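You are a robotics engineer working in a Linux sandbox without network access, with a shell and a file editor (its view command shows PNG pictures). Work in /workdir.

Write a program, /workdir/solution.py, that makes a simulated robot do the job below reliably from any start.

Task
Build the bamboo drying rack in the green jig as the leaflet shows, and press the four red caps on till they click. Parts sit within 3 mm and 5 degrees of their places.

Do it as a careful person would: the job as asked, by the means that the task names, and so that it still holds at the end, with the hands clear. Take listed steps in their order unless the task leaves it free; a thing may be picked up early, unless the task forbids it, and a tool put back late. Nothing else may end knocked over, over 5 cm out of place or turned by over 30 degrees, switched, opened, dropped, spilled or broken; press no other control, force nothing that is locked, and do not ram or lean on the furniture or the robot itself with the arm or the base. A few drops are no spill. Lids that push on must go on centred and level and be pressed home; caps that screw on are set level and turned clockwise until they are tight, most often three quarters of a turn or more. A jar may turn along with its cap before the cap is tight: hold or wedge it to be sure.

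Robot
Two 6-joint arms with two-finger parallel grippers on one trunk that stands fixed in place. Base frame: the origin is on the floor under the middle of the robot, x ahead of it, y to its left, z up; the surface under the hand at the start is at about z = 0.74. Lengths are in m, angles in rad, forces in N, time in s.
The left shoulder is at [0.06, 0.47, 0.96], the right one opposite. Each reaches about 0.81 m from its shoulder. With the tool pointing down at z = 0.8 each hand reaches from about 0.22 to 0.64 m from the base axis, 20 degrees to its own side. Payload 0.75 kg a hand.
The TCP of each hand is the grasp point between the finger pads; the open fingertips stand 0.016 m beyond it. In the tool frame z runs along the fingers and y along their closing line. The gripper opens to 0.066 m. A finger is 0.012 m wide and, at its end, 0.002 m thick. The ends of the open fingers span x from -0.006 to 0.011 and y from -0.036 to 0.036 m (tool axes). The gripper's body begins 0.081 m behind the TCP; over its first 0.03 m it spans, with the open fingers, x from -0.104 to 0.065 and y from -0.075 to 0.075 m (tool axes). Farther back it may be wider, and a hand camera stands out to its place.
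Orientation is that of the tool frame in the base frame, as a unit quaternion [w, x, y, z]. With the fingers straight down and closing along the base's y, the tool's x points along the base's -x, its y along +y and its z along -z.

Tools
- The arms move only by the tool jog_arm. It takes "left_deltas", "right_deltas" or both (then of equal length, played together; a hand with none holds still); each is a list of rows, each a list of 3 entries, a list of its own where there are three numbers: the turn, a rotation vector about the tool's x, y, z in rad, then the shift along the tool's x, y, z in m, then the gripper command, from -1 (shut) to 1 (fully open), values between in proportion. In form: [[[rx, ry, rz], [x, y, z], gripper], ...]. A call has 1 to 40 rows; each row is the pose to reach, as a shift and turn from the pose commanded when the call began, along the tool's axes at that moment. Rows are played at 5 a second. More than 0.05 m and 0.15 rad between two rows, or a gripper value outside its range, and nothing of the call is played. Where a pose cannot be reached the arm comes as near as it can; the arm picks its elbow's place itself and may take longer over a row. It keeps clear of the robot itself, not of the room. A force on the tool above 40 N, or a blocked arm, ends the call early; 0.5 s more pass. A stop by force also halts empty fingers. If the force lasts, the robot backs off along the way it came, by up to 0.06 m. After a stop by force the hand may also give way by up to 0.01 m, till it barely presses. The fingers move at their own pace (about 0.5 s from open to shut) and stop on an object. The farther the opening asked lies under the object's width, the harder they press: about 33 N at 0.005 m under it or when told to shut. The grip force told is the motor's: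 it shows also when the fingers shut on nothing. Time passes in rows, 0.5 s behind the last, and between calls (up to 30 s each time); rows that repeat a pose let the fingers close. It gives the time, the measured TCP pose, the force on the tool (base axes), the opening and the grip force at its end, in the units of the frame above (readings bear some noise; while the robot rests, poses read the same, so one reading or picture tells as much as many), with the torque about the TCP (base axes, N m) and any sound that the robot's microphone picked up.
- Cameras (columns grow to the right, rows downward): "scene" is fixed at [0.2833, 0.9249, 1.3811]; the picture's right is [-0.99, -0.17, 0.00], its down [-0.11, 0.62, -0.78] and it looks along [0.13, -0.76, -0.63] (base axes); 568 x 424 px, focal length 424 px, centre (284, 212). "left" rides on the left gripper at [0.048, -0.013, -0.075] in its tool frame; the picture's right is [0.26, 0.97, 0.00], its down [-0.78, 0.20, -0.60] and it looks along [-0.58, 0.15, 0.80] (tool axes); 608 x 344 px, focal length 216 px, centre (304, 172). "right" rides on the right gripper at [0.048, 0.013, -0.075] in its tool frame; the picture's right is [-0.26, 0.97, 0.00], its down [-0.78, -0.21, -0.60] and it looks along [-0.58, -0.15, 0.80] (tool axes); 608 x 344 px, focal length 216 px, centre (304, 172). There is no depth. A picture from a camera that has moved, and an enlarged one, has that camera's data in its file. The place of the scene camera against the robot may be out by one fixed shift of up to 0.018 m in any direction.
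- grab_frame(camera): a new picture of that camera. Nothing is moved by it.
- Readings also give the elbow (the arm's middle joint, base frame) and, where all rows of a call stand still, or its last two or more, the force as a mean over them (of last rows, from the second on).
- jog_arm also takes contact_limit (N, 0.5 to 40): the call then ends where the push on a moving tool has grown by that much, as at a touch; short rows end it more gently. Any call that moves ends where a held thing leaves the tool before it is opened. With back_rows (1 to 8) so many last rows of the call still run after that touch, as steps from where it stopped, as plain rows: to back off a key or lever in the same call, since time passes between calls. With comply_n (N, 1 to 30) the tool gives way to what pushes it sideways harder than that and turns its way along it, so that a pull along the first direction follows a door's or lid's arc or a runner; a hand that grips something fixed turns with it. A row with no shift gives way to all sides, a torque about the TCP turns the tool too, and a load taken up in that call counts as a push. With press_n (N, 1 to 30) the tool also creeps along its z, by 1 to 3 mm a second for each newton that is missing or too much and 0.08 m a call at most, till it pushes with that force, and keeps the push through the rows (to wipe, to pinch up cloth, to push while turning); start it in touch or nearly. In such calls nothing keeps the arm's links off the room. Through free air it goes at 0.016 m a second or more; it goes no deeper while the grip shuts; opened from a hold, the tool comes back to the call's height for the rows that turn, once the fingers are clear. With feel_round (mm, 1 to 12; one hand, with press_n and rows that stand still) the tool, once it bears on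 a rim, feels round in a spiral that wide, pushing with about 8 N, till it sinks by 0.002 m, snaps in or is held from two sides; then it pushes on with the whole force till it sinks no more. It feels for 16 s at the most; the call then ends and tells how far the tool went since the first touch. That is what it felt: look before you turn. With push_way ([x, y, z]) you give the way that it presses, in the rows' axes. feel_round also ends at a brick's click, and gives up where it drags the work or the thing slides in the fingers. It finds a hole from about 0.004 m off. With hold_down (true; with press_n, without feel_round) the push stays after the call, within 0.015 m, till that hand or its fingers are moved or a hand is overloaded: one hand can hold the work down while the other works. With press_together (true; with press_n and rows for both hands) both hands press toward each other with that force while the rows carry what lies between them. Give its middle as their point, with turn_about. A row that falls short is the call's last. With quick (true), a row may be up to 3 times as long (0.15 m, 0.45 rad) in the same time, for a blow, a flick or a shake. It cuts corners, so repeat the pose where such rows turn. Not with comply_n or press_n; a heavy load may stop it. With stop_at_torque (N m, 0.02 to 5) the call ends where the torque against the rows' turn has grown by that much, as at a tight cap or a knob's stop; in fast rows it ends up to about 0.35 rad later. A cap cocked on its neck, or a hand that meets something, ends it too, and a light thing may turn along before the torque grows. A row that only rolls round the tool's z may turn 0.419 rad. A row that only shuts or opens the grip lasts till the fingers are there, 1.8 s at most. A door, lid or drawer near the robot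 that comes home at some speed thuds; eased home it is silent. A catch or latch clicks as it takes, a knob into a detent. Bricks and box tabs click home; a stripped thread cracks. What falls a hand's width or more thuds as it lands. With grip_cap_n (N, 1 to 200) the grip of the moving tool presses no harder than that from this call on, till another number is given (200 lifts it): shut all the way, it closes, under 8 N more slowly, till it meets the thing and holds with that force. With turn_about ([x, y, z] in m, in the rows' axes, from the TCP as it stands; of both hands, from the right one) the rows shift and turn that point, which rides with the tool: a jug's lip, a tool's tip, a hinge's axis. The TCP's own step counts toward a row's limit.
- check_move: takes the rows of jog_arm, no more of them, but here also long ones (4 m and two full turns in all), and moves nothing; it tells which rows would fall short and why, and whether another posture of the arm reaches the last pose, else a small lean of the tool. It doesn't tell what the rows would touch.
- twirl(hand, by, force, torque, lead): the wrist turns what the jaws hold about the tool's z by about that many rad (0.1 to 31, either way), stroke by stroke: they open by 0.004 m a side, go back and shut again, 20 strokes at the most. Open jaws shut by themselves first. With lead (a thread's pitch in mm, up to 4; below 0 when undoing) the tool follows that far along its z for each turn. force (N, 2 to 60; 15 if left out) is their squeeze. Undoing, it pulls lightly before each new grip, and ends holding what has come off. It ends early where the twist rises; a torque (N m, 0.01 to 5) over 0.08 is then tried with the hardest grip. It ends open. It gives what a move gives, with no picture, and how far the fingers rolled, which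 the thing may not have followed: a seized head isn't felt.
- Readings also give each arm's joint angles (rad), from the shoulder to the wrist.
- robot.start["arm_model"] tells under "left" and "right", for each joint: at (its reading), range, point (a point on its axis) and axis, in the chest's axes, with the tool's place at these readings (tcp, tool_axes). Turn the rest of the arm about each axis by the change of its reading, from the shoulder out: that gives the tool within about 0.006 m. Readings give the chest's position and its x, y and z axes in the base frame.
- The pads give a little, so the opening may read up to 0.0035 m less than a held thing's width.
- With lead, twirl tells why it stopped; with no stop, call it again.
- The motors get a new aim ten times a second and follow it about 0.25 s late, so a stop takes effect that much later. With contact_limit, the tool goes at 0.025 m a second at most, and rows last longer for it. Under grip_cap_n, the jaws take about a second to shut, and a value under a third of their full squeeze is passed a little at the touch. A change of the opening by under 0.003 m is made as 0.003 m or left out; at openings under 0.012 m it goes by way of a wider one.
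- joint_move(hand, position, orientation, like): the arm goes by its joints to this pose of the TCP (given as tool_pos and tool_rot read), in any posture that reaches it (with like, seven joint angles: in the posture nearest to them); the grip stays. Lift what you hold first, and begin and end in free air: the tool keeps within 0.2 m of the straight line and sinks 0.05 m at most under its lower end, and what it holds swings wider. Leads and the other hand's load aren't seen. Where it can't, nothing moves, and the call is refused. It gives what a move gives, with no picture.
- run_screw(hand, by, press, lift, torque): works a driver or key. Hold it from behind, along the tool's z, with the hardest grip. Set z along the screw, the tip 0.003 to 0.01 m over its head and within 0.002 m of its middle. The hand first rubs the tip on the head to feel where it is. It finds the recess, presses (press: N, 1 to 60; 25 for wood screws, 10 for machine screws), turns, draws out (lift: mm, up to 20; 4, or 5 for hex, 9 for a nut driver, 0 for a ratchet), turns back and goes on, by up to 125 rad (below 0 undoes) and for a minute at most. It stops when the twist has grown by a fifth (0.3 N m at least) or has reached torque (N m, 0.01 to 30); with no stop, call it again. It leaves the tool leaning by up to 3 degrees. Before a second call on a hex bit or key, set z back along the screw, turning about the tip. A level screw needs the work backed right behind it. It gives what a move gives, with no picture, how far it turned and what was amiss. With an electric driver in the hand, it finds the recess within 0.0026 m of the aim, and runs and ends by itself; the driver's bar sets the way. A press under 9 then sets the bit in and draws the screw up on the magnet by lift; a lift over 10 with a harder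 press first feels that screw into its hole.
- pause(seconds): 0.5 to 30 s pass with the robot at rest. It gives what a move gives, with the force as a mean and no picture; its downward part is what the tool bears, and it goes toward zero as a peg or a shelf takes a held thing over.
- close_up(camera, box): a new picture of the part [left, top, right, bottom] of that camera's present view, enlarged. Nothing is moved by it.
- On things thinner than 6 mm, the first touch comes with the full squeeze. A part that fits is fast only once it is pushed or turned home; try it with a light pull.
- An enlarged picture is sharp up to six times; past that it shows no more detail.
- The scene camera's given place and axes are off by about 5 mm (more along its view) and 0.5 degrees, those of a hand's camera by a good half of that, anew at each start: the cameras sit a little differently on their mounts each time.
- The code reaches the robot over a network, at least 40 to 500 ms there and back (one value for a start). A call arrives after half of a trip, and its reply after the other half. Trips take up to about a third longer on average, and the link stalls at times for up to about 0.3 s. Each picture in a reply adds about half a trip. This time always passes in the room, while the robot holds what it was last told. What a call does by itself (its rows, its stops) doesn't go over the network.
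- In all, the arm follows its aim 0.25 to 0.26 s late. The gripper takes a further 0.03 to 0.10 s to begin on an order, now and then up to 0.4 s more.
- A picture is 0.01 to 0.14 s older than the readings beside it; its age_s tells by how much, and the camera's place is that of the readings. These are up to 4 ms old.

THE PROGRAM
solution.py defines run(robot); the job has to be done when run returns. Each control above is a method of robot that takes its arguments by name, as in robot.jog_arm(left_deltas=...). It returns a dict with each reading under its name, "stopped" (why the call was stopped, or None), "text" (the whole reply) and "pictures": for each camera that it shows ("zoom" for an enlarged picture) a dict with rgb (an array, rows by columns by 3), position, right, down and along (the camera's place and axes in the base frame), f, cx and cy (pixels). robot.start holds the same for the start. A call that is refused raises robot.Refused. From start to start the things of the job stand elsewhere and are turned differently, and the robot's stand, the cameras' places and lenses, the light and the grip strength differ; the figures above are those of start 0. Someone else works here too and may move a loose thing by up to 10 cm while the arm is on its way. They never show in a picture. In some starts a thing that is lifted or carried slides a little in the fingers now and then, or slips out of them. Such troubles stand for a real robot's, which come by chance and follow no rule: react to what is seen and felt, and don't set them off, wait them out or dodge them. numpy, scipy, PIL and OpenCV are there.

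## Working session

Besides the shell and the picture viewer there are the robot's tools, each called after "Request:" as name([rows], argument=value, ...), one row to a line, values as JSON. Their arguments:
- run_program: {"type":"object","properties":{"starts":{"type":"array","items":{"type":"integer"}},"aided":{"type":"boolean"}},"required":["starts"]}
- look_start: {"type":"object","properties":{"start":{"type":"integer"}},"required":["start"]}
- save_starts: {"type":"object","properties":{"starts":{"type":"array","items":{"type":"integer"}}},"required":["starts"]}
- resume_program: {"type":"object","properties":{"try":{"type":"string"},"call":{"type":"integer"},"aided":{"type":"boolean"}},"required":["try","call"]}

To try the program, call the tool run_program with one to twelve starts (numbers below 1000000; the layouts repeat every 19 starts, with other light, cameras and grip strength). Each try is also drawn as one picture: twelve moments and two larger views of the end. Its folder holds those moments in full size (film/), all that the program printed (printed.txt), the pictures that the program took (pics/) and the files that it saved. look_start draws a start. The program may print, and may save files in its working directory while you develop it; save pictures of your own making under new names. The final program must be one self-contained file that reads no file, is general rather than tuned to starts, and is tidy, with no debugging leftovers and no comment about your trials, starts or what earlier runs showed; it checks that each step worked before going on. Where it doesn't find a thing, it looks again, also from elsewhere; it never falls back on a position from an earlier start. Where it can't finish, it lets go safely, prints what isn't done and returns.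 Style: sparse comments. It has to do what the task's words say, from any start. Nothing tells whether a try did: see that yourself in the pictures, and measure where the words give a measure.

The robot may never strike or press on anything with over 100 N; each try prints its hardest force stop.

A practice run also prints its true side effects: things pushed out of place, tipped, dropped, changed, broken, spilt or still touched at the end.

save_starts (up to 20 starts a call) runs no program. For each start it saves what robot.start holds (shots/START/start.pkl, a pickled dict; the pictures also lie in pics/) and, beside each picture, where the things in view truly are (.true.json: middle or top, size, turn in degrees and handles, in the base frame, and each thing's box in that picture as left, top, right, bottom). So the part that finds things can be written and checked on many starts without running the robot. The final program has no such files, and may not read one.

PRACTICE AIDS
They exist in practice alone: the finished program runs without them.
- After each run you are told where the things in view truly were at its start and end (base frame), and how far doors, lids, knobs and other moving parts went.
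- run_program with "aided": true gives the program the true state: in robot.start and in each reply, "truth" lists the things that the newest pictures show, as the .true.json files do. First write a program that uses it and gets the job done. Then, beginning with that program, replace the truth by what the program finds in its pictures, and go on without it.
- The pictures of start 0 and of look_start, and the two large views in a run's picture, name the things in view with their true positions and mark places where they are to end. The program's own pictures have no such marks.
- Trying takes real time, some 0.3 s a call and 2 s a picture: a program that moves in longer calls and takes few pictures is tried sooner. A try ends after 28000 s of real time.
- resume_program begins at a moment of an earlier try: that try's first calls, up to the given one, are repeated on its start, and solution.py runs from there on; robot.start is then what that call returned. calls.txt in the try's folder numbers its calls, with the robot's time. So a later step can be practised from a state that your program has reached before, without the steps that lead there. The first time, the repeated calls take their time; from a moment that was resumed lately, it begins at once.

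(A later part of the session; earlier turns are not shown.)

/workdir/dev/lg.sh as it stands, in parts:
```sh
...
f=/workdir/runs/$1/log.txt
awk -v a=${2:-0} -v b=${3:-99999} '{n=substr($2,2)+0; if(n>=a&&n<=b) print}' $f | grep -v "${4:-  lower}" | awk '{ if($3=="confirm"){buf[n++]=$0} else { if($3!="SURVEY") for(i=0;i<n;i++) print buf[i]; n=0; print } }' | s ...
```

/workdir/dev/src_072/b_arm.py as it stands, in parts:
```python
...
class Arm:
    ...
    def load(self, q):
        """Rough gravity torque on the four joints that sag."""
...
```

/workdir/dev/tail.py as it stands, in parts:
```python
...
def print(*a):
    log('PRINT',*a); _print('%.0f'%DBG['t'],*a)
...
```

View /workdir/pics/a.png

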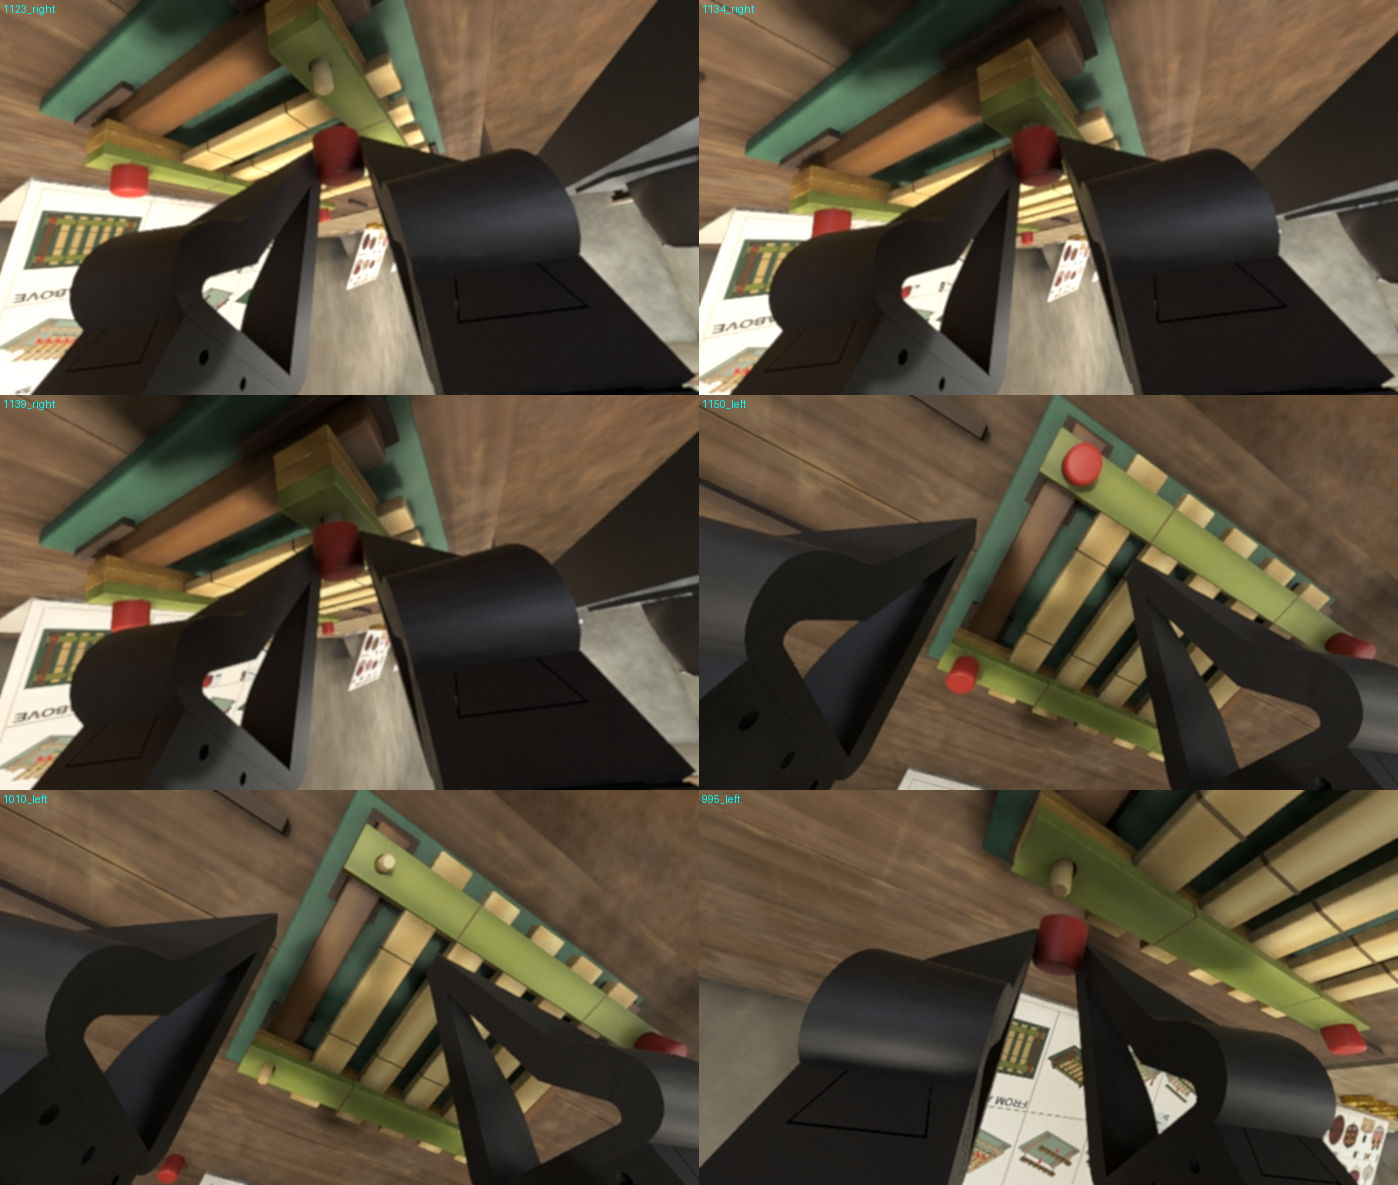

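```bash
cd /workdir && for r in runs/070_start*; do echo "== $r"; grep -E "PECK cap in|  press|seated cap" $r/log.txt | sed 's/^ *[0-9.]* //; s/  */ /g; s/\[ /[/g' | sed -E 's/ F \[.*gap [0-9.]+//; s/yaw.*lag/lag/' | awk '{printf "%s | ", $0} /seated/{print ""}' | cut -c1-260; done | head -70
```

```text
== runs/070_start5035
#845 PECK cap in left 1.6 | #849 press [0. -0.1 2. ] lag 2.4  | #850 press [-0.4 1.3 0.8] lag 1.1 heard: snap | #851 seated cap [0.3 1.3 0.7] lag -1.8 | 
#941 PECK cap in left 1.3 | #945 press [0.3 0.3 1.4] lag 0.9  | #946 press [-0.3 0.5 0.6] lag 0.3 heard: snap | #947 seated cap [0.1 0.7 0.9] lag -1.3 | 
#991 PECK cap in left 1.9 | #995 press [-0.5 -0.6 2.3] lag 4.7  | #996 press [-1.1 -0.9 1. ] lag 3.3 heard: snap | #997 seated cap [-1.3 -0.8 1. ] lag -5.8 | 
#1041 PECK cap in left 2.2 | #1045 press [-1. -0.2 2.3] lag 2.9  | #1046 press [-1. 0.1 1.3] lag 2.2 heard: snap | #1047 seated cap [-0.9 -0.2 1.4] lag -6.4 | 
== runs/070_start5036
#943 PECK cap in left 2.3 | #947 press [-0.8 -0.7 2.5] lag 2.6  | #948 press [-1.1 0.7 1.7] lag 1.9 heard: snap | #949 seated cap [-1.5 0.7 1.8] lag -3.7 | 
#1038 PECK cap in left 1.3 | #1042 press [-0.4 0.2 2.2] lag 2.4  | #1043 press [-0.6 -0.6 2.2] lag 1.7  | #1044 press [-0.8 -0.1 1.9] lag 1.4  | #1045 press [-1.6 1.5 0.4] lag 0.1 heard: snap | #1046 seated cap [-2.6 0.4 0.5] lag 3.5 | 
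#1090 PECK cap in left 1.3 | #1094 press [0.4 -1.6 1.2] lag 4.5  | #1095 press [0.3 -2.8 -0.1] lag 3.2 heard: snap | #1096 seated cap [-1.4 -2.6 -0. ] lag -5.4 | 
#1140 PECK cap in left 1.3 | #1144 press [-0.1 -1.3 1.2] lag 2.6  | #1145 press [0.1 -1.1 -0.3] lag 1.5 heard: snap | #1146 seated cap [-0.9 -0.7 -0.1] lag -1.5 | 
== runs/070_start5037
#950 PECK cap in left 1.0 | #954 press [0.7 0.2 1.3] lag 2.8  | #955 press [0.4 0.3 0.2] lag 1.4 heard: snap | #956 seated cap [0.3 -0.2 0.1] lag 1.4 | 
#1001 PECK cap in left 1.1 | #1005 press [1.2 -1. 1.2] lag 1.6 heard: snap | #1006 seated cap [-1.1 -1.4 1.3] lag 0.2 | 
#1054 PECK cap in left 3.7 | #1058 press [-0.3 -0.7 2.8] lag 4.5 heard: snap | #1059 seated cap [-1. 0.2 2.9] lag -7.3 | 
#1105 PECK cap in left 2.7 | #1109 press [-1. -0.3 1.6] lag 3.3 heard: snap | #1110 seated cap [-0.6 -0.8 1.6] lag 0.5 | 
== runs/070_start5039
#968 PECK cap in left 1.5 | #972 seated cap [1. 2.1 1. ] lag -3.7 | 
#1016 PECK cap in left 0.6 | #1020 press [0.1 0.4 -0.5] lag -0.2 heard: snap | #1021 seated cap [0. 0.4 -0.3] lag -1.9 | 
#1113 PECK cap in left 1.6 | #1117 press [0. 0.1 0.7] lag 1.7 heard: snap | #1118 seated cap [0.1 0.1 0.7] lag -3.9 | 
#1163 PECK cap in left 2.7 | #1167 press [-2.9 -0.3 1.7] lag 5.0 heard: snap | #1168 seated cap [-2.7 1.7 1.8] lag -6.3 | 
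== runs/070_start5041
#844 PECK cap in left 1.5 | #848 press [-1.1 -1.8 1.3] lag 2.6 heard: snap | #849 seated cap [-0.9 -1.7 1.4] lag 2.0 | 
#939 PECK cap in left 1.0 | #943 press [-0.3 -0.4 1.3] lag 1.4  | #944 press [-0.2 -0.1 0.8] lag 0.6  | #945 press [-0.2 0. 0.8] lag 1.1  | #946 press [-0.3 0.4 0.8] lag 1.1  | #947 press [-0.4 0.7 -0.1] lag 0.3 heard: snap | #948 seated cap [1. 0.5 0.2] lag 1
#992 PECK cap in left 1.4 | #996 press [1.2 -1.7 0.8] lag 4.4  | #997 press [1.9 -1.3 -0.3] lag 3.4 heard: snap | #998 seated cap [1.8 -1.4 -0.4] lag -0.4 | 
#1044 PECK cap in left 2.3 | #1048 press [0.9 -2. 1.4] lag 2.2 heard: snap | #1049 seated cap [-0.1 -2.2 1.5] lag -3.5 | 
== runs/070_start5043
#1071 PECK cap in left 0.4 | #1075 press [-0.1 -0.3 0.5] lag 2.0  | #1076 press [0.4 -0.1 -0.9] lag 0.5 heard: snap | #1077 seated cap [-0.3 -0.3 -0.9] lag 0.1 | 
#1122 PECK cap in left 1.4 | #1126 press [0.1 -1.3 1.5] lag 1.4  | #1127 press [0.5 -1.6 1.3] lag 0.9 heard: snap | #1128 seated cap [-1.7 -1. 1.3] lag -0.3 | 
#1168 PECK cap in left 1.1 | #1172 press [0.4 2.3 0. ] lag 2.4 heard: snap | #1173 seated cap [0.3 2.8 0.2] lag 0.6 | 
#1222 PECK cap in left 4.9 | #1226 press [-1.3 0. 3.7] lag 5.1 heard: snap | #1227 seated cap [-0.5 1.2 3.7] lag -7.2 | 
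== runs/070_start5045
#1055 PECK cap in left 1.3 | #1059 press [0.2 0.8 1.3] lag 2.4  | #1060 press [0.1 1. 1.2] lag 2.3  | #1061 press [0.3 0.8 0.3] lag 1.4 heard: snap | #1062 seated cap [0.9 -0.2 0.3] lag 1.3 | 
#1149 PECK cap in left 1.5 | #1153 press [-0.4 0.5 1.6] lag 1.4  | #1154 press [-0.8 1.1 1.8] lag 1.6  | #1155 press [-0.9 1.5 1.8] lag 1.4  | #1156 press [-0.8 1.4 0.6] lag 0.2 heard: snap | #1157 seated cap [1.8 0.6 0.8] lag -0.5 | 
#1207 PECK cap in left 2.5 | #1211 press [0.2 -1.6 2.6] lag 5.2  | #1212 press [0. -1.8 1.7] lag 4.4 heard: snap | #1213 seated cap [-1.6 -1.3 1.7] lag -2.0 | 
#1260 PECK cap in left 2.1 | #1264 press [-1.2 -0.5 2.4] lag 3.8  | #1265 press [-1.4 -1.1 1. ] lag 2.3 heard: snap | #1266 seated cap [-2.3 -1.1 1.3] lag -0.5 | 
== runs/070_start5048
#1014 PECK cap in left 0.6 | #1018 press [-0.7 -0.2 0.4] lag 2.2  | #1019 press [-0.6 0.1 -0.4] lag 1.7 heard: snap | #1020 seated cap [-0.6 0.1 -0.3] lag -3.6 | 
#1115 PECK cap in left 1.1 | #1119 press [0. 0.4 0.5] lag 0.5 heard: snap | #1120 seated cap [0.3 0.1 0.6] lag 1.1 | 
#1166 PECK cap in left 1.3 | #1170 press [1.4 -0.8 1.4] lag 5.1  | #1171 press [1.7 -1.4 0.3] lag 4.0 heard: snap | #1172 seated cap [-0.2 -2.2 0.4] lag -7.9 | 
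#1214 PECK cap in left 0.6 | #1218 seated cap [1.8 -0.9 0.5] lag -3.0 | 
== runs/070_start5049
#1015 PECK cap in left 1.4 | #1019 press [0.4 0.3 1.4] lag 2.7  | #1020 press [0.3 0.2 1.3] lag 2.6  | #1021 press [0.1 1. 0.3] lag 1.7 heard: snap | #1022 seated cap [0.7 0.4 0.3] lag -3.0 | 
#1109 PECK cap in left 2.5 | #1113 press [0.2 -0.7 2.7] lag 2.0  | #1114 press [-0. 0.3 2.4] lag 1.4  | #1115 press [0.5 0.2 2.1] lag 1.4 heard: snap | #1116 seated cap [0.4 -0.5 2. ] lag 1.7 | 
#1163 PECK cap in left 1.7 | #1167 press [1.3 -1.2 1.8] lag 4.4  | #1168 press [1.5 -1.7 1. ] lag 3.9 heard: snap | #1169 seated cap [-0.3 -2.2 1.2] lag -5.5 | 
#1214 PECK cap in left 2.8 | #1218 press [-0.7 -0.5 1.9] lag 3.7 heard: snap | #1219 seated cap [-0.6 -0.9 1.8] lag -4.4 | 
== runs/070_start5050
#1145 PECK cap in left 1.1 | #1149 press [1.2 0.1 0.7] lag 1.9  | #1150 press [1.2 0. 0.2] lag 1.5  | #1151 press [1.2 -0. 0.3] lag 2.2  | #1152 press [0.7 -0.3 -1.9] lag 0.0  | #1153 press [-1.5 -0.2 -5.3] lag -1.2 heard: snap | #1154 seated cap [-1.2 0.8 -5.
#1201 PECK cap in left 0.6 | #1205 press [0.4 -0.4 1. ] lag 1.7  | #1206 press [-0.1 -0.9 0.7] lag 0.8 heard: snap | #1207 seated cap [-1.2 0.2 0.7] lag 1.6 | 
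#1273 PECK cap in left 3.0 | #1277 press [-0.3 0.3 2. ] lag 2.2 heard: snap | #1278 seated cap [-0.3 0.4 2. ] lag -1.7 | 
#1322 PECK cap in left 2.3 | #1326 press [-0.4 0.4 1.3] lag 4.8 heard: snap | #1327 seated cap [-0.4 0.1 1.4] lag -4.3 | 
== runs/070_start5052
== runs/070_start5053
#1042 PECK cap in left 1.4 | #1046 press [-1.2 0.1 1.2] lag 1.9  | #1047 press [-1.2 0.6 0.1] lag 1.7 heard: snap | #1048 seated cap [-1.5 -0. 0.2] lag -3.1 | 
#1139 PECK cap in left 1.6 | #1143 press [-1.2 0.4 1.8] lag 1.8  | #1144 press [-1.1 0.7 1.8] lag 1.7  | #1145 press [-1. 0.6 1.9] lag 1.9  | #1146 press [-1.6 2.2 1.2] lag 1.1 heard: snap | #1147 seated cap [2.3 1.9 1.4] lag -0.5 | 
#1193 PECK cap in left 1.7 | #1197 press [-1.3 -1.7 0.9] lag 5.0 heard: snap | #1198 seated cap [-2.3 1. 1. ] lag -3.7 | 
#1240 PECK cap in left 0.6 | #1244 press [-0.9 -1.8 0.8] lag 3.7  | #1245 press [-1.5 -1.7 -0.4] lag 2.9 heard: snap | #1246 seated cap [-2.3 0.4 -0.2] lag -1.4 | 
```

```bash
cd /workdir && python - <<'E'
import json,glob,re
fs=sorted(glob.glob('runs/073_start6018/pics/*.json'),key=lambda f:int(f.split('/')[-1].split('_')[0]))
for f in fs:
    n=int(f.split('/')[-1].split('_')[0])
    if 55<n<330:
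        d=json.load(open(f)); print(f.split('/')[-1][:-5],[round(x*1e3) for x in d['position']],end='; ')
E
```

```text
057_right [402, -33, 902]; 059_zoom [434, -104, 907]; 061_zoom [380, -175, 933]; 064_zoom [252, -222, 964]; 066_zoom [254, -96, 915]; 070_zoom [336, 553, 1141]; 072_zoom [432, 553, 1104]; 075_zoom [433, 334, 1106]; 077_zoom [342, 333, 1141]; 079_zoom [406, 117, 1031]; 082_zoom [346, 184, 1160]; 086_zoom [338, -180, 1169]; 088_zoom [302, -135, 1070]; 090_zoom [352, -340, 1079]; 093_zoom [465, -365, 1051]; 095_zoom [381, -22, 1033]; 099_zoom [417, 12, 893]; 102_zoom [543, 46, 942]; 106_zoom [238, -73, 1067]; 108_zoom [333, -84, 1050]; 110_right [464, -15, 835]; 123_right [463, -15, 792]; 129_right [464, -119, 867]; 130_zoom [464, -119, 867]; 149_zoom [530, 172, 911]; 152_zoom [607, 253, 925]; 154_left [579, 254, 841]; 170_left [579, 257, 798]; 176_left [331, -21, 871]; 178_left [329, -9, 828]; 198_zoom [412, -28, 938]; 200_zoom [420, 71, 945]; 204_zoom [403, -31, 939]; 206_zoom [338, 39, 927]; 208_right [294, 3, 870]; 221_right [290, 2, 826]; 232_zoom [337, 549, 1141]; 234_zoom [433, 550, 1102]; 236_zoom [433, 332, 1105]; 238_zoom [341, 332, 1139]; 241_zoom [405, 115, 1028]; 243_zoom [346, 182, 1157]; 246_zoom [335, -183, 1169]; 248_zoom [298, -136, 1073]; 250_zoom [351, -341, 1078]; 252_zoom [462, -365, 1053]; 255_zoom [379, -18, 1035]; 257_zoom [403, -29, 946]; 259_zoom [336, 40, 930]; 261_right [351, 6, 870]; 273_right [354, 3, 825]; 278_right [353, 6, 885]; 280_right [351, -7, 843]; 300_zoom [408, -30, 929]; 302_zoom [340, 40, 929]; 304_zoom [497, -92, 904]; 306_zoom [582, -136, 934]; 308_right [578, -197, 816]; 321_right [580, -198, 774]; 325_zoom [396, -8, 951]; 328_zoom [402, 119, 940]; 
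```

```bash
cd /workdir && python - <<'E'
import json,glob,re
for run in ('073_start6018','073_start6016'):
  fs=sorted(glob.glob('runs/%s/pics/*.json'%run),key=lambda f:int(f.split('/')[-1].split('_')[0]))
  for f in fs:
    n=int(f.split('/')[-1].split('_')[0])
    if n<72:
        d=json.load(open(f)); print(f.split('/')[-1][:-5],[round(x*1e3) for x in d['position']],end='; ')
  print('\n')
E
sed -n 1,150p runs/073_start6018/calls.txt | sed 's/ s jog_arm/j/; s/ s close_up/Z/; s/ s grab_frame/G/' | tr '\n' ';'; cat dev/src/f_calib.py
```

```text
000_left [285, 108, 1094]; 000_scene [126, -763, 1832]; 000_right [293, -229, 1133]; 003_left [254, 136, 1142]; 006_zoom [296, 88, 1059]; 009_zoom [407, 158, 1061]; 012_zoom [489, 277, 1014]; 014_zoom [449, 146, 1019]; 017_zoom [369, 255, 937]; 019_zoom [292, 192, 947]; 022_zoom [256, 160, 926]; 024_zoom [137, 118, 918]; 027_zoom [222, 263, 914]; 029_zoom [261, 311, 944]; 031_zoom [264, 411, 954]; 034_zoom [456, 353, 896]; 039_zoom [260, -26, 1075]; 042_zoom [264, 27, 926]; 044_zoom [277, -52, 946]; 047_zoom [277, -19, 907]; 049_zoom [174, -9, 887]; 052_zoom [159, 26, 961]; 054_zoom [163, 112, 906]; 057_right [402, -33, 902]; 059_zoom [434, -104, 907]; 061_zoom [380, -175, 933]; 064_zoom [252, -222, 964]; 066_zoom [254, -96, 915]; 070_zoom [336, 553, 1141]; 

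000_left [316, 192, 1122]; 000_scene [257, -524, 1592]; 000_right [277, -128, 1108]; 004_left [252, 136, 1137]; 007_zoom [280, 70, 1058]; 010_zoom [379, 122, 1067]; 013_zoom [404, 218, 947]; 015_zoom [262, 156, 948]; 018_zoom [286, 242, 935]; 020_zoom [224, 131, 931]; 023_zoom [201, 231, 897]; 025_zoom [150, -56, 1081]; 028_zoom [416, 118, 1012]; 030_zoom [555, 440, 1097]; 033_zoom [430, 316, 903]; 035_zoom [236, 374, 957]; 040_zoom [198, 26, 1080]; 043_zoom [327, -12, 935]; 045_zoom [351, -16, 985]; 048_zoom [403, -95, 949]; 050_zoom [467, -88, 978]; 053_zoom [526, -242, 980]; 055_zoom [394, -171, 941]; 058_zoom [332, -50, 909]; 060_zoom [268, -86, 916]; 062_zoom [206, -134, 949]; 065_zoom [248, -6, 901]; 067_zoom [136, 52, 924]; 071_zoom [328, 552, 1145]; 

1 2.7j;2 4.1j;3 4.3G;4 12.2j;5 12.4Z;6 20.5j;7 20.8Z;8 25.8j;9 26.1Z;10 28.2j;11 28.4Z;12 31.3j;13 31.5Z;14 34.1j;15 34.4Z;16 36.8j;17 37.1Z;18 39.5j;19 39.7Z;20 42.1j;21 42.3Z;22 44.1j;23 44.4Z;24 46.2j;25 46.5Z;26 49.2j;27 49.5Z;28 54.6j;29 60.2j;30 60.4Z;31 70.3j;32 70.6Z;33 73.4j;34 73.6Z;35 75.6j;36 75.8Z;37 78.7j;38 78.9Z;39 81.3j;40 81.6Z;41 83.5j;42 83.7Z;43 88.5j;44 88.7G;45 90.9j;46 91.1Z;47 93.0j;48 93.2Z;49 95.8j;50 96.1Z;51 98.3j;52 98.6Z;53 109.0j;54 110.8j;55 111.1Z;56 113.0j;57 113.2Z;58 115.7j;59 116.0Z;60 117.9j;61 118.1Z;62 120.8j;63 121.0Z;64 123.7j;65 123.9Z;66 127.4j;67 130.8j;68 131.1Z;69 133.2j;70 133.4Z;71 135.9j;72 136.4Z;73 138.5j;74 138.7Z;75 142.9j;76 143.2Z;77 155.6j;78 160.5j;79 160.7Z;80 165.4j;81 165.6Z;82 170.8j;83 175.2j;84 175.4Z;85 177.3j;86 177.6Z;87 180.6j;88 180.8G;89 181.9j;90 183.1j;91 184.0j;92 184.9j;93 185.9j;94 186.8j;95 187.8j;96 188.8j;97 189.7j;98 190.7j;99 191.6j;100 191.9G;101 193.6j;102 194.9j;103 196.9j;104 199.3j;105 199.5G;106 200.0Z;107 201.7j;108 202.7j;109 203.7j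;110 204.7j;111 205.6j;112 206.6j;113 207.6j;114 208.5j;115 209.6j;116 210.5j;117 211.9j;118 213.5j;119 214.8j;120 216.8j;121 221.8j;122 226.1j;123 226.3Z;124 232.4j;125 232.6Z;126 237.8j;127 238.1G;128 240.2j;129 241.2j;130 242.3j;131 243.2j;132 244.2j;133 245.1j;134 246.1j;135 247.1j;136 248.1j;137 249.2j;138 250.1j;139 251.1j;140 252.0j;141 252.9j;142 253.2G;143 256.0j;144 257.3j;145 259.3j;146 263.3j;147 263.6G;148 265.4j;149 265.6G;150 266.9j;
# ---------------------------------------------------------------- looking

FREE_SPREAD = np.r_[[0.03] * 3, [0.1] * 3]
ON_PLATE = np.array([(x, y, 0) for x in np.linspace(-0.09, 0.09, 15) for y in np.linspace(-0.09, 0.09, 15)])
AROUND_PLATE = np.array([(x, y, -PLATE_HEIGHT) for x in np.linspace(-0.14, 0.16, 31) for y in np.linspace(-0.2, 0.2, 41)
                         if abs(x) > 0.125 or abs(y) > 0.165])


def tool_turn(yaw, lean):
    """Fingers down, leaning toward the heading yaw; the hand's camera looks that way too."""
    return rz(yaw) @ ry(-lean) @ DOWN


class Eyes:
    """Finds the jig, calibrates both arms on it and chooses where to look from."""

    def __init__(self, robot):
        self.robot = robot
        self.arms = {hand: Arm(robot, hand) for hand in HANDS}
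        self.table = 0.74
        self.jig = None
        self.sightings = []

    def nearest_arm(self, point):
        return min(self.arms.values(), key=lambda arm: norm(arm.shoulder - point))

    def park(self, arm):
        spot = arm.shoulder + [0.24, arm.side * 0.02, 0.1]
        if norm(arm.tool[:3, 3] - spot) > 0.04:
            self.travel(arm, pose(DOWN, spot), self.table + 0.16)

    def go_home(self, arm):
        self.travel(arm, arm.home, self.table + 0.16)

    def take_over(self, arm):
        self.park(self.arms["right" if arm.hand == "left" else "left"])

    def travel(self, arm, goal, height, pace=0.035):
        """Moves to the goal, no lower than the height on the way."""
        here, goals = arm.tool, []
        if norm(goal[:2, 3] - here[:2, 3]) > 0.03 or norm(rotvec(goal[:3, :3] @ here[:3, :3].T)) > 0.3:
            goals = [arm.raised(T, height) for T in (here, goal) if T[2, 3] < height - 0.005]
        arm.move(*goals, goal, pace=pace)

    def viewpoint(self, arm, target, yaw, lean, distance, sight):
        """The tool pose from which the camera sees the target in that direction, or None."""
        R = tool_turn(yaw, lean)
        T = pose(R, target - R @ (unit(np.array(sight)) * distance + arm.mount[:3, 3]))
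        if T[2, 3] < self.table + 0.11 or not 0.2 < T[0, 3] < self.jig[0, 3] + 0.16 or arm.side * T[1, 3] < -0.12:
            return None
        return T if arm.posture(T) is not None and arm.stretch(T) < arm.span - 0.02 else None

    def frame(self, arm, points, margin=14):
        """A picture enlarged on the points."""
        first = self.robot.start["pictures"][arm.hand]
        size = np.array(first["rgb"].shape[1::-1])
        X = apply(inv(arm.tool @ arm.lens()), points)
        X = X[X[:, 2] > 0.02]
        if not len(X):
            return arm.picture()
        uv = first["f"] * X[:, :2] / X[:, 2:] + [first["cx"], first["cy"]]
        lo, hi = np.clip(uv.min(0) - margin, 0, size), np.clip(uv.max(0) + margin, 0, size)
        share = max(((hi - lo) / size).max(), 0.2)
        if share > 0.9:
            return arm.picture()
        lo = np.clip((lo + hi - share * size) / 2, 0, size * (1 - share))
        return arm.picture(np.r_[lo, lo + share * size])

    def spot_jig(self, view):
        """How well and where the view shows the plate, whatever its colour cast."""
        found = []
        for view.tint in TINTS:
            chart = Chart((0.0, -0.9), (1.0, 1.8), self.table + PLATE_HEIGHT, 0.008)
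            chart.add(view)
            score, turned = chart.rectangles(chart.evidence(PLATE), 0.23, 0.31, 0.03, np.arange(-90, 90, 3) * DEG)
            at = np.unravel_index(score.argmax(), score.shape)
            found.append((score[at], pose(rz(turned[at]), chart.points[at])))
        return max(found, key=lambda f: f[0])

    def find_jig(self):
        best = 0.3
        for arm in self.arms.values():
            for y in (0.15, 0.35, 0):
                self.take_over(arm)
                self.travel(arm, pose(DOWN, (0.3, arm.side * y, self.table + 0.33)), self.table + 0.2)
                score, T = self.spot_jig(arm.picture())
                trace("spot", score, T)
                if score > best:
                    best, self.jig = score, T
                if best > 0.5:
                    return
        if self.jig is None:
            raise Missing("the green jig was not found")

    def sight_jig(self, view, guess, reaches):
        """Measures the jig's pose in the view, and the camera's colour cast on its plate and the table around it."""
        colour = view.sample(apply(guess, ON_PLATE)).clip(1)
        if len(colour) < 30:
            return None
        view.tint = PLATE_COLOUR / np.median(colour / colour[:, 1:2], axis=0)
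        fit = Fit(JIG, guess, [view], FREE_SPREAD, reaches=reaches)
        if fit.share < 0.6 or fit.support < 100:
            return None
        colour = view.sample(apply(fit.T, AROUND_PLATE)) * view.tint + 8
        if len(colour) > 100:
            view.tint[0] *= np.clip(TABLE_REDNESS / np.median(colour[:, 0] / colour[:, 1]), 0.95, 1.05)
        floor = np.diag(np.r_[[0.15 * MM] * 3, [0.03 * DEG] * 3] ** 2)
        return view, inv(view.T) @ fit.T, np.linalg.cholesky(np.linalg.inv(fit.covariance + floor)).T

    def adjust(self):
        """Solves for the jig's pose and both arms' errors from all sightings."""
        arms = list(self.arms.values())

        def unpack(v):
            cals = {arm.hand: CAL_MEAN + CAL_SPREAD * v[4 + 16 * i:20 + 16 * i] for i, arm in enumerate(arms)}
            return pose(rz(v[3] / 100), v[:3] / 100), cals

        def misses(v):
            jig, cals = unpack(v)
            out = [v[4:]]
            for view, seen, weight in self.sightings:
                cal = cals[view.arm.hand]
                e = weight @ untwist(inv(jig) @ view.tool(cal) @ view.arm.lens(cal) @ seen)
                out.append(e * (1 + e @ e / 25) ** -0.25)
            return np.concatenate(out)

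        v = np.concatenate([100 * self.jig[:3, 3], [100 * heading(self.jig)]]
                           + [(arm.cal - CAL_MEAN) / CAL_SPREAD for arm in arms])
        result = least_squares(misses, v, max_nfev=8, ftol=1e-3)
        self.jig, cals = unpack(result.x)
        for arm in arms:
            arm.cal = cals[arm.hand]
            arm.tint = np.median([view.tint for view, *_ in self.sightings if view.arm is arm] or [arm.tint], axis=0)
        self.table = self.jig[2, 3] - PLATE_HEIGHT
        trace("adjust", self, result)

    def calibration_poses(self, arm, count):
        random = np.random.default_rng(0)
        options = []
        for _ in range(1500):
            yaw, lean = -arm.side * random.uniform(-0.6, 2.0), random.uniform(-0.45, 0.6)
            target = apply(self.jig, np.r_[random.uniform(-0.04, 0.04, 2), 0])
            distance, sight = random.uniform(0.22, 0.55), (-0.42, random.uniform(-0.1, 0.1), 0.9)
            T = self.viewpoint(arm, target, yaw, lean, distance, sight)
            if T is not None:
                options.append((T, arm.posture(T) * [2, 1.5, 1.5, 1.5, 1, 0.7], norm(T[:3, 3] - target)))
            if len(options) == 120:
                break
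        if not options:
            raise Trouble("the jig is out of sight")
        chosen = [min(options, key=lambda o: abs(o[2] - 0.3) + norm(rotvec(o[0][:3, :3] @ DOWN)) / 5)]
        while len(chosen) < count:
            chosen.append(max(options, key=lambda o: min(norm(o[1] - c[1]) for c in chosen) / (0.15 + o[2])))
        tour = [chosen.pop(0)]
        while chosen:
            tour.append(chosen.pop(int(np.argmin([norm(c[1] - tour[-1][1]) for c in chosen]))))
        return [T for T, _, _ in tour]

    def calibrate(self):
        corners = np.array([(x, y, 0) for x in (-0.115, 0.115) for y in (-0.155, 0.155)])
        views = []
        for arm in sorted(self.arms.values(), key=lambda a: norm(a.shoulder - self.jig[:3, 3])):
            self.take_over(arm)
            seen = 0
            for T in self.calibration_poses(arm, 12):
                self.travel(arm, T, self.table + 0.12)
                view = self.frame(arm, apply(self.jig, corners), 14 if seen > 1 else 45)
                views.append(view)
                sighting = self.sight_jig(view, self.jig, (12, 6, 3, 1.5)) if seen else None
                sighting = sighting or self.sight_jig(view, self.spot_jig(view)[1], (25, 15, 8, 4, 2, 1.5))
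                if sighting:
                    self.sightings.append(sighting)
                    seen += 1
                    if seen in (1, 2, 4, 7):
                        self.adjust()
            if seen < 4:
                raise Trouble(f"the {arm.hand} camera could not make out the jig")
        self.adjust()
        for view in views:
            view.update()
        self.sightings = [s for s in (self.sight_jig(view, self.jig, (3, 1.5)) for view in views) if s]
        self.adjust()
        for arm in self.arms.values():
            arm.fingers = arm.fingers @ shift(*fingertips([view for view in views if view.arm is arm], arm.lens()))
```

```bash
cd /workdir && cat > dev/seq.py <<'E'
import json,glob,sys
run,a,b=sys.argv[1],int(sys.argv[2]),int(sys.argv[3])
fs=sorted(glob.glob('runs/%s/pics/*.json'%run),key=lambda f:int(f.split('/')[-1].split('_')[0]))
fs=[f for f in fs if not f.split('/')[-1].startswith('000')]
last=0;i=0
for l in open('runs/%s/calls.txt'%run):
    w=l.split()
    if not w[0].isdigit(): continue
    n,t=int(w[0]),float(w[1])
    if w[3]!='jog_arm':
        f=fs[i]; i+=1
        if a<=n<=b: print('#%d'%n,f.split('/')[-1][:-5],[round(x*1e3) for x in json.load(open(f))['position']])
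    elif a<=n<=b: print('%.1f'%(t-last),end=' ')
    last=t
E
python dev/seq.py 073_start6018 150 480
```

```text
1.3 1.0 0.9 1.0 0.9 1.1 0.9 1.8 1.7 1.8 1.8 1.8 1.3 1.6 1.3 2.0 4.1 #167 198_zoom [412, -28, 938]
8.5 #169 200_zoom [420, 71, 945]
7.3 4.3 #172 204_zoom [403, -31, 939]
2.1 #174 206_zoom [338, 39, 927]
6.0 #176 208_right [294, 3, 870]
2.4 1.0 1.0 1.0 0.9 1.0 0.9 1.0 1.0 0.9 1.0 #188 221_right [290, 2, 826]
1.7 1.3 1.3 1.3 1.4 1.9 2.3 5.2 1.8 #198 232_zoom [337, 549, 1141]
1.8 #200 234_zoom [433, 550, 1102]
2.4 #202 236_zoom [433, 332, 1105]
1.9 #204 238_zoom [341, 332, 1139]
2.6 #206 241_zoom [405, 115, 1028]
2.7 #208 243_zoom [346, 182, 1157]
3.4 3.4 #211 246_zoom [335, -183, 1169]
2.1 #213 248_zoom [298, -136, 1073]
2.5 #215 250_zoom [351, -341, 1078]
2.1 #217 252_zoom [462, -365, 1053]
4.0 #219 255_zoom [379, -18, 1035]
9.2 #221 257_zoom [403, -29, 946]
2.1 #223 259_zoom [336, 40, 930]
5.5 #225 261_right [351, 6, 870]
2.6 0.9 1.0 1.0 1.0 0.9 1.0 1.0 1.0 0.9 #236 273_right [354, 3, 825]
2.9 1.3 2.1 1.3 #241 278_right [353, 6, 885]
1.8 #243 280_right [351, -7, 843]
1.2 1.0 0.9 1.0 0.9 1.0 0.9 1.8 1.7 1.8 1.8 1.8 1.3 1.6 1.3 2.2 3.5 #261 300_zoom [408, -30, 929]
2.3 #263 302_zoom [340, 40, 929]
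6.2 #265 304_zoom [497, -92, 904]
6.3 #267 306_zoom [582, -136, 934]
6.4 #269 308_right [578, -197, 816]
1.8 1.0 0.9 0.9 1.0 1.0 1.0 1.0 1.0 1.0 0.9 #281 321_right [580, -198, 774]
3.6 4.3 4.8 #285 325_zoom [396, -8, 951]
7.5 #287 328_zoom [402, 119, 940]
2.3 #289 330_zoom [403, 252, 945]
6.6 #291 332_zoom [418, 110, 948]
6.2 #293 334_zoom [342, 550, 1137]
1.9 #295 336_zoom [432, 550, 1103]
2.5 #297 338_zoom [433, 332, 1104]
1.9 #299 340_zoom [341, 331, 1138]
2.7 #301 342_zoom [405, 115, 1029]
2.7 #303 345_zoom [345, 181, 1157]
3.6 3.3 #306 348_zoom [334, -183, 1169]
2.0 #308 350_zoom [298, -136, 1072]
2.5 #310 352_zoom [350, -341, 1078]
2.1 #312 354_zoom [463, -365, 1052]
3.9 #314 356_zoom [379, -19, 1035]
11.1 #316 359_zoom [495, -91, 904]
5.9 #318 361_zoom [587, -130, 942]
6.5 #320 363_right [578, -196, 818]
2.6 1.0 0.9 0.9 1.0 0.9 1.1 1.0 1.0 0.9 0.9 #332 375_right [577, -199, 772]
4.0 4.4 4.7 #336 380_zoom [398, -7, 950]
7.5 #338 382_zoom [402, 118, 940]
2.4 #340 384_zoom [403, 250, 943]
6.5 #342 386_zoom [418, 111, 949]
6.9 #344 388_zoom [342, 551, 1137]
1.8 #346 390_zoom [431, 552, 1102]
2.5 #348 393_zoom [432, 331, 1104]
2.0 #350 395_zoom [342, 330, 1139]
2.7 #352 397_zoom [405, 114, 1028]
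2.7 #354 399_zoom [346, 182, 1157]
3.5 3.4 #357 402_zoom [334, -183, 1170]
2.1 #359 404_zoom [299, -135, 1073]
2.5 #361 406_zoom [351, -341, 1079]
2.1 #363 408_zoom [462, -365, 1052]
4.1 #365 410_zoom [377, -18, 1036]
13.4 #367 413_zoom [494, -92, 904]
5.9 #369 415_zoom [587, -130, 945]
6.5 #371 417_right [577, -193, 826]
2.5 1.0 1.0 1.0 0.9 1.0 0.9 1.1 0.9 #381 427_right [577, -196, 782]
3.2 1.5 2.2 4.0 #386 432_right [284, 37, 872]
1.6 1.0 1.0 0.9 1.0 1.1 0.9 1.0 1.0 0.9 1.0 1.4 1.6 1.4 2.2 5.8 4.6 #404 451_zoom [386, 131, 931]
4.7 #406 453_zoom [456, 31, 949]
3.6 #408 455_left [377, 55, 883]
1.1 0.9 1.0 1.2 0.9 0.9 1.0 1.0 #417 465_left [379, 60, 841]
1.7 1.4 1.9 2.6 #422 470_left [367, 220, 901]
1.8 #424 472_left [367, 208, 872]
1.3 1.0 0.9 1.0 1.0 1.0 1.7 1.8 1.7 1.8 1.7 1.4 1.5 1.5 2.1 4.1 #441 490_zoom [409, 281, 932]
4.4 #443 492_zoom [402, 160, 950]
5.4 #445 494_zoom [513, 308, 927]
6.5 #447 496_zoom [506, 416, 936]
5.9 #449 498_left [438, 342, 868]
1.2 0.9 1.1 1.0 0.9 1.0 0.9 1.0 0.9 1.0 #460 509_left [440, 348, 828]
1.7 1.5 2.2 4.2 #465 515_left [471, 188, 941]
2.5 #467 517_left [473, 187, 913]
1.2 1.0 0.9 1.0 0.9 1.0 1.1 2.6 #476 526_left [475, 190, 890]
1.9 0.9 1.0 1.0 
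```

```bash
cd /workdir && P=runs/073_start6018/pics; python dev/mont.py 3 0.75 $P/178_left.png $P/198_zoom.png $P/200_zoom.png $P/204_zoom.png $P/208_right.png $P/221_right.png $P/257_zoom.png $P/273_right.png $P/321_right.png $P/308_right.png $P/375_right.png $P/427_right.png; cat dev/src/c_shapes.py | sed -n 75,168p
```

```text
    def may_hit(self, eye, rays):
        with np.errstate(divide="ignore", invalid="ignore"):
            a, b = (self.bounds[:, None] - eye) / rays
        return np.maximum(a, b).min(1) >= np.minimum(a, b).max(1)

    def cast(self, eye, rays, up):
        """Depth and material of the first hit of each ray, and whether that is a steep face, which lies in shade."""
        depths, shaded, materials = [], [], list(self.materials)
        with np.errstate(divide="ignore", invalid="ignore"):
            if materials:
                a, b = (self.lo - eye) / rays[:, None], (self.hi - eye) / rays[:, None]
                entry = np.minimum(a, b)
                near, far = entry.max(2), np.maximum(a, b).min(2)
                depths = list(np.where((far >= near) & (near > 0), near, np.inf).T)
                shaded = list(np.take_along_axis(-np.sign(rays) * up < 0.55, entry.argmax(2), 1).T)
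            for x, r, z0, z1, rounding, material in self.pins:
                depths.append(pin_depth(eye - [x, 0, z0], rays, r, z1 - z0, rounding))
                shaded.append(np.zeros(len(rays), bool))
                materials.append(material)
        first, each = np.argmin(depths, axis=0), np.arange(len(rays))
        return np.array(depths)[first, each], np.array(materials)[first], np.array(shaded)[first, each]

    def distance(self, P):
        """Signed distance of each point to the shape."""
        gaps = []
        if len(self.materials):
            d = np.maximum(self.lo - P[:, None], P[:, None] - self.hi)
            gaps = list((norm(np.maximum(d, 0), axis=2) + np.minimum(d.max(2), 0)).T)
        for x, r, z0, z1, _, _ in self.pins:
            d = np.c_[np.hypot(P[:, 0] - x, P[:, 1]) - r, np.maximum(z0 - P[:, 2], P[:, 2] - z1)]
            gaps.append(norm(np.maximum(d, 0), axis=1) + np.minimum(d.max(1), 0))
        return np.min(gaps, axis=0)


def pin_depth(eye, rays, radius, height, rounding):
    a, b = (rays[:, :2] ** 2).sum(1), rays[:, :2] @ eye[:2]
    root = np.sqrt(b * b - a * (eye[:2] @ eye[:2] - radius ** 2))
    c, d = -eye[2] / rays[:, 2], (height - eye[2]) / rays[:, 2]
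    near, far = np.maximum((-b - root) / a, np.minimum(c, d)), np.minimum((-b + root) / a, np.maximum(c, d))
    depth = np.where((far >= near) & (near > 0), near, np.inf)
    open_rays = np.flatnonzero(np.isfinite(depth))
    for _ in range(8):
        P = eye + rays[open_rays] * depth[open_rays, None]
        beyond = np.maximum(1 - (radius - rounding) / norm(P[:, :2], axis=1, keepdims=True), 0)
        out = np.c_[P[:, :2] * beyond, np.maximum(P[:, 2] - height + rounding, 0)]
        gap, closing = norm(out, axis=1) - rounding, -(unit(out) * rays[open_rays]).sum(1)
        depth[open_rays] += np.where(gap < 1e-6, 0, np.where(closing > 0, gap / closing, np.inf))
        open_rays = open_rays[(gap >= 1e-6) & (closing > 0)]
    return depth


def jig_shape():
    boxes = [box((-114.7, 114.7), (-154.7, 154.7), (-12, 0), PLATE)]
    for s in (-1, 1):
        for y in (-122, 122):
            boxes.append(box((s * 100.8, s * 106.8), (y - 18.8, y + 18.8), (0, 6), WALL))
            boxes += [box((s * 45, s * 100.8), (y + t * 12.8, y + t * 18.8), (0, 6), WALL) for t in (-1, 1)]
    return Shape(boxes, step=4 * MM)


def rail_shape():
    edges = [-140] + [42 * k + s * 12.8 for k in range(-2, 3) for s in (-1, 1)] + [140]
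    teeth = [box(edges[i:i + 2], (-12, 12), (8, 16), RAIL) for i in range(0, 12, 2)]
    return Shape([box((-140, 140), (-12, 12), (0, 8), RAIL)] + teeth, holes=(-HOLE_X, HOLE_X))


JIG = jig_shape()
SHAPES = {
    "foot": Shape([box((-100, 100), (-12, 12), (0, 18), FOOT)],
                  [(x, 0.004, 0.018, 0.054, 0.003, DOWEL) for x in (-DOWEL_X, DOWEL_X)]),
    "rail": rail_shape(),
    "slat": Shape([box((-100, 100), (-12, 12), (0, 8), PALE)], nodes=(-0.035, 0.035)),
    "cover": Shape([box((-140, 140), (-12, 12), (0, 8), COVER)], holes=(-HOLE_X, HOLE_X), nodes=(-0.06, 0.06)),
    "cap": Shape(pins=[(0, 0.0095, 0, 0.018, 0.002, CAP)]),
}
COUNTS = {"foot": 2, "rail": 2, "slat": 5, "cover": 2, "cap": 4}
THIN = ("slat", "cover")
# Where the parts belong in the jig's frame, in the leaflet's order.
SEATS = ([("foot", shift(y=y)) for y in (-HOLE_X, HOLE_X)]
         + [("rail", pose(rz(np.pi / 2), (x, 0, 0.018))) for x in (DOWEL_X, -DOWEL_X)]
         + [("slat", shift(0, k * NOTCH_PITCH, 0.026)) for k in (2, 1, 0, -1, -2)]
         + [("cover", pose(rz(np.pi / 2), (x, 0, 0.034))) for x in (DOWEL_X, -DOWEL_X)]
         + [("cap", shift(x, y, 0.042)) for y in (HOLE_X, -HOLE_X) for x in (DOWEL_X, -DOWEL_X)])

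# A finger in the tool frame, y counted from its pad: the middle of its tip, the hulls of its blade and knuckle,
# and the three edges that outline its tip for the hand's camera.
TIP = np.array([0.003, 0, 0.016])
FINGER_HULLS = [np.array(hull) * MM for hull in (
    [(3 + s * x, y, z) for s in (-1, 1) for x, y, z in ((5, 0, 16), (5, 2.5, 16), (14, 22, -24), (19, 1, -50))],
    [(x, y, z) for y in (2, 34) for x, z in ((-19, -48), (-22, -62), (14, -24), (21, -30), (26, -42), (24, -62))])]
TIP_EDGES = np.array([((-5.7, 0, -4), (-1.2, 0, 16)), ((-1.2, 0, 16), (8.3, 0, 16)),
                      ((8.3, 2, 16), (12.1, 11.6, -4))]) * MM
```

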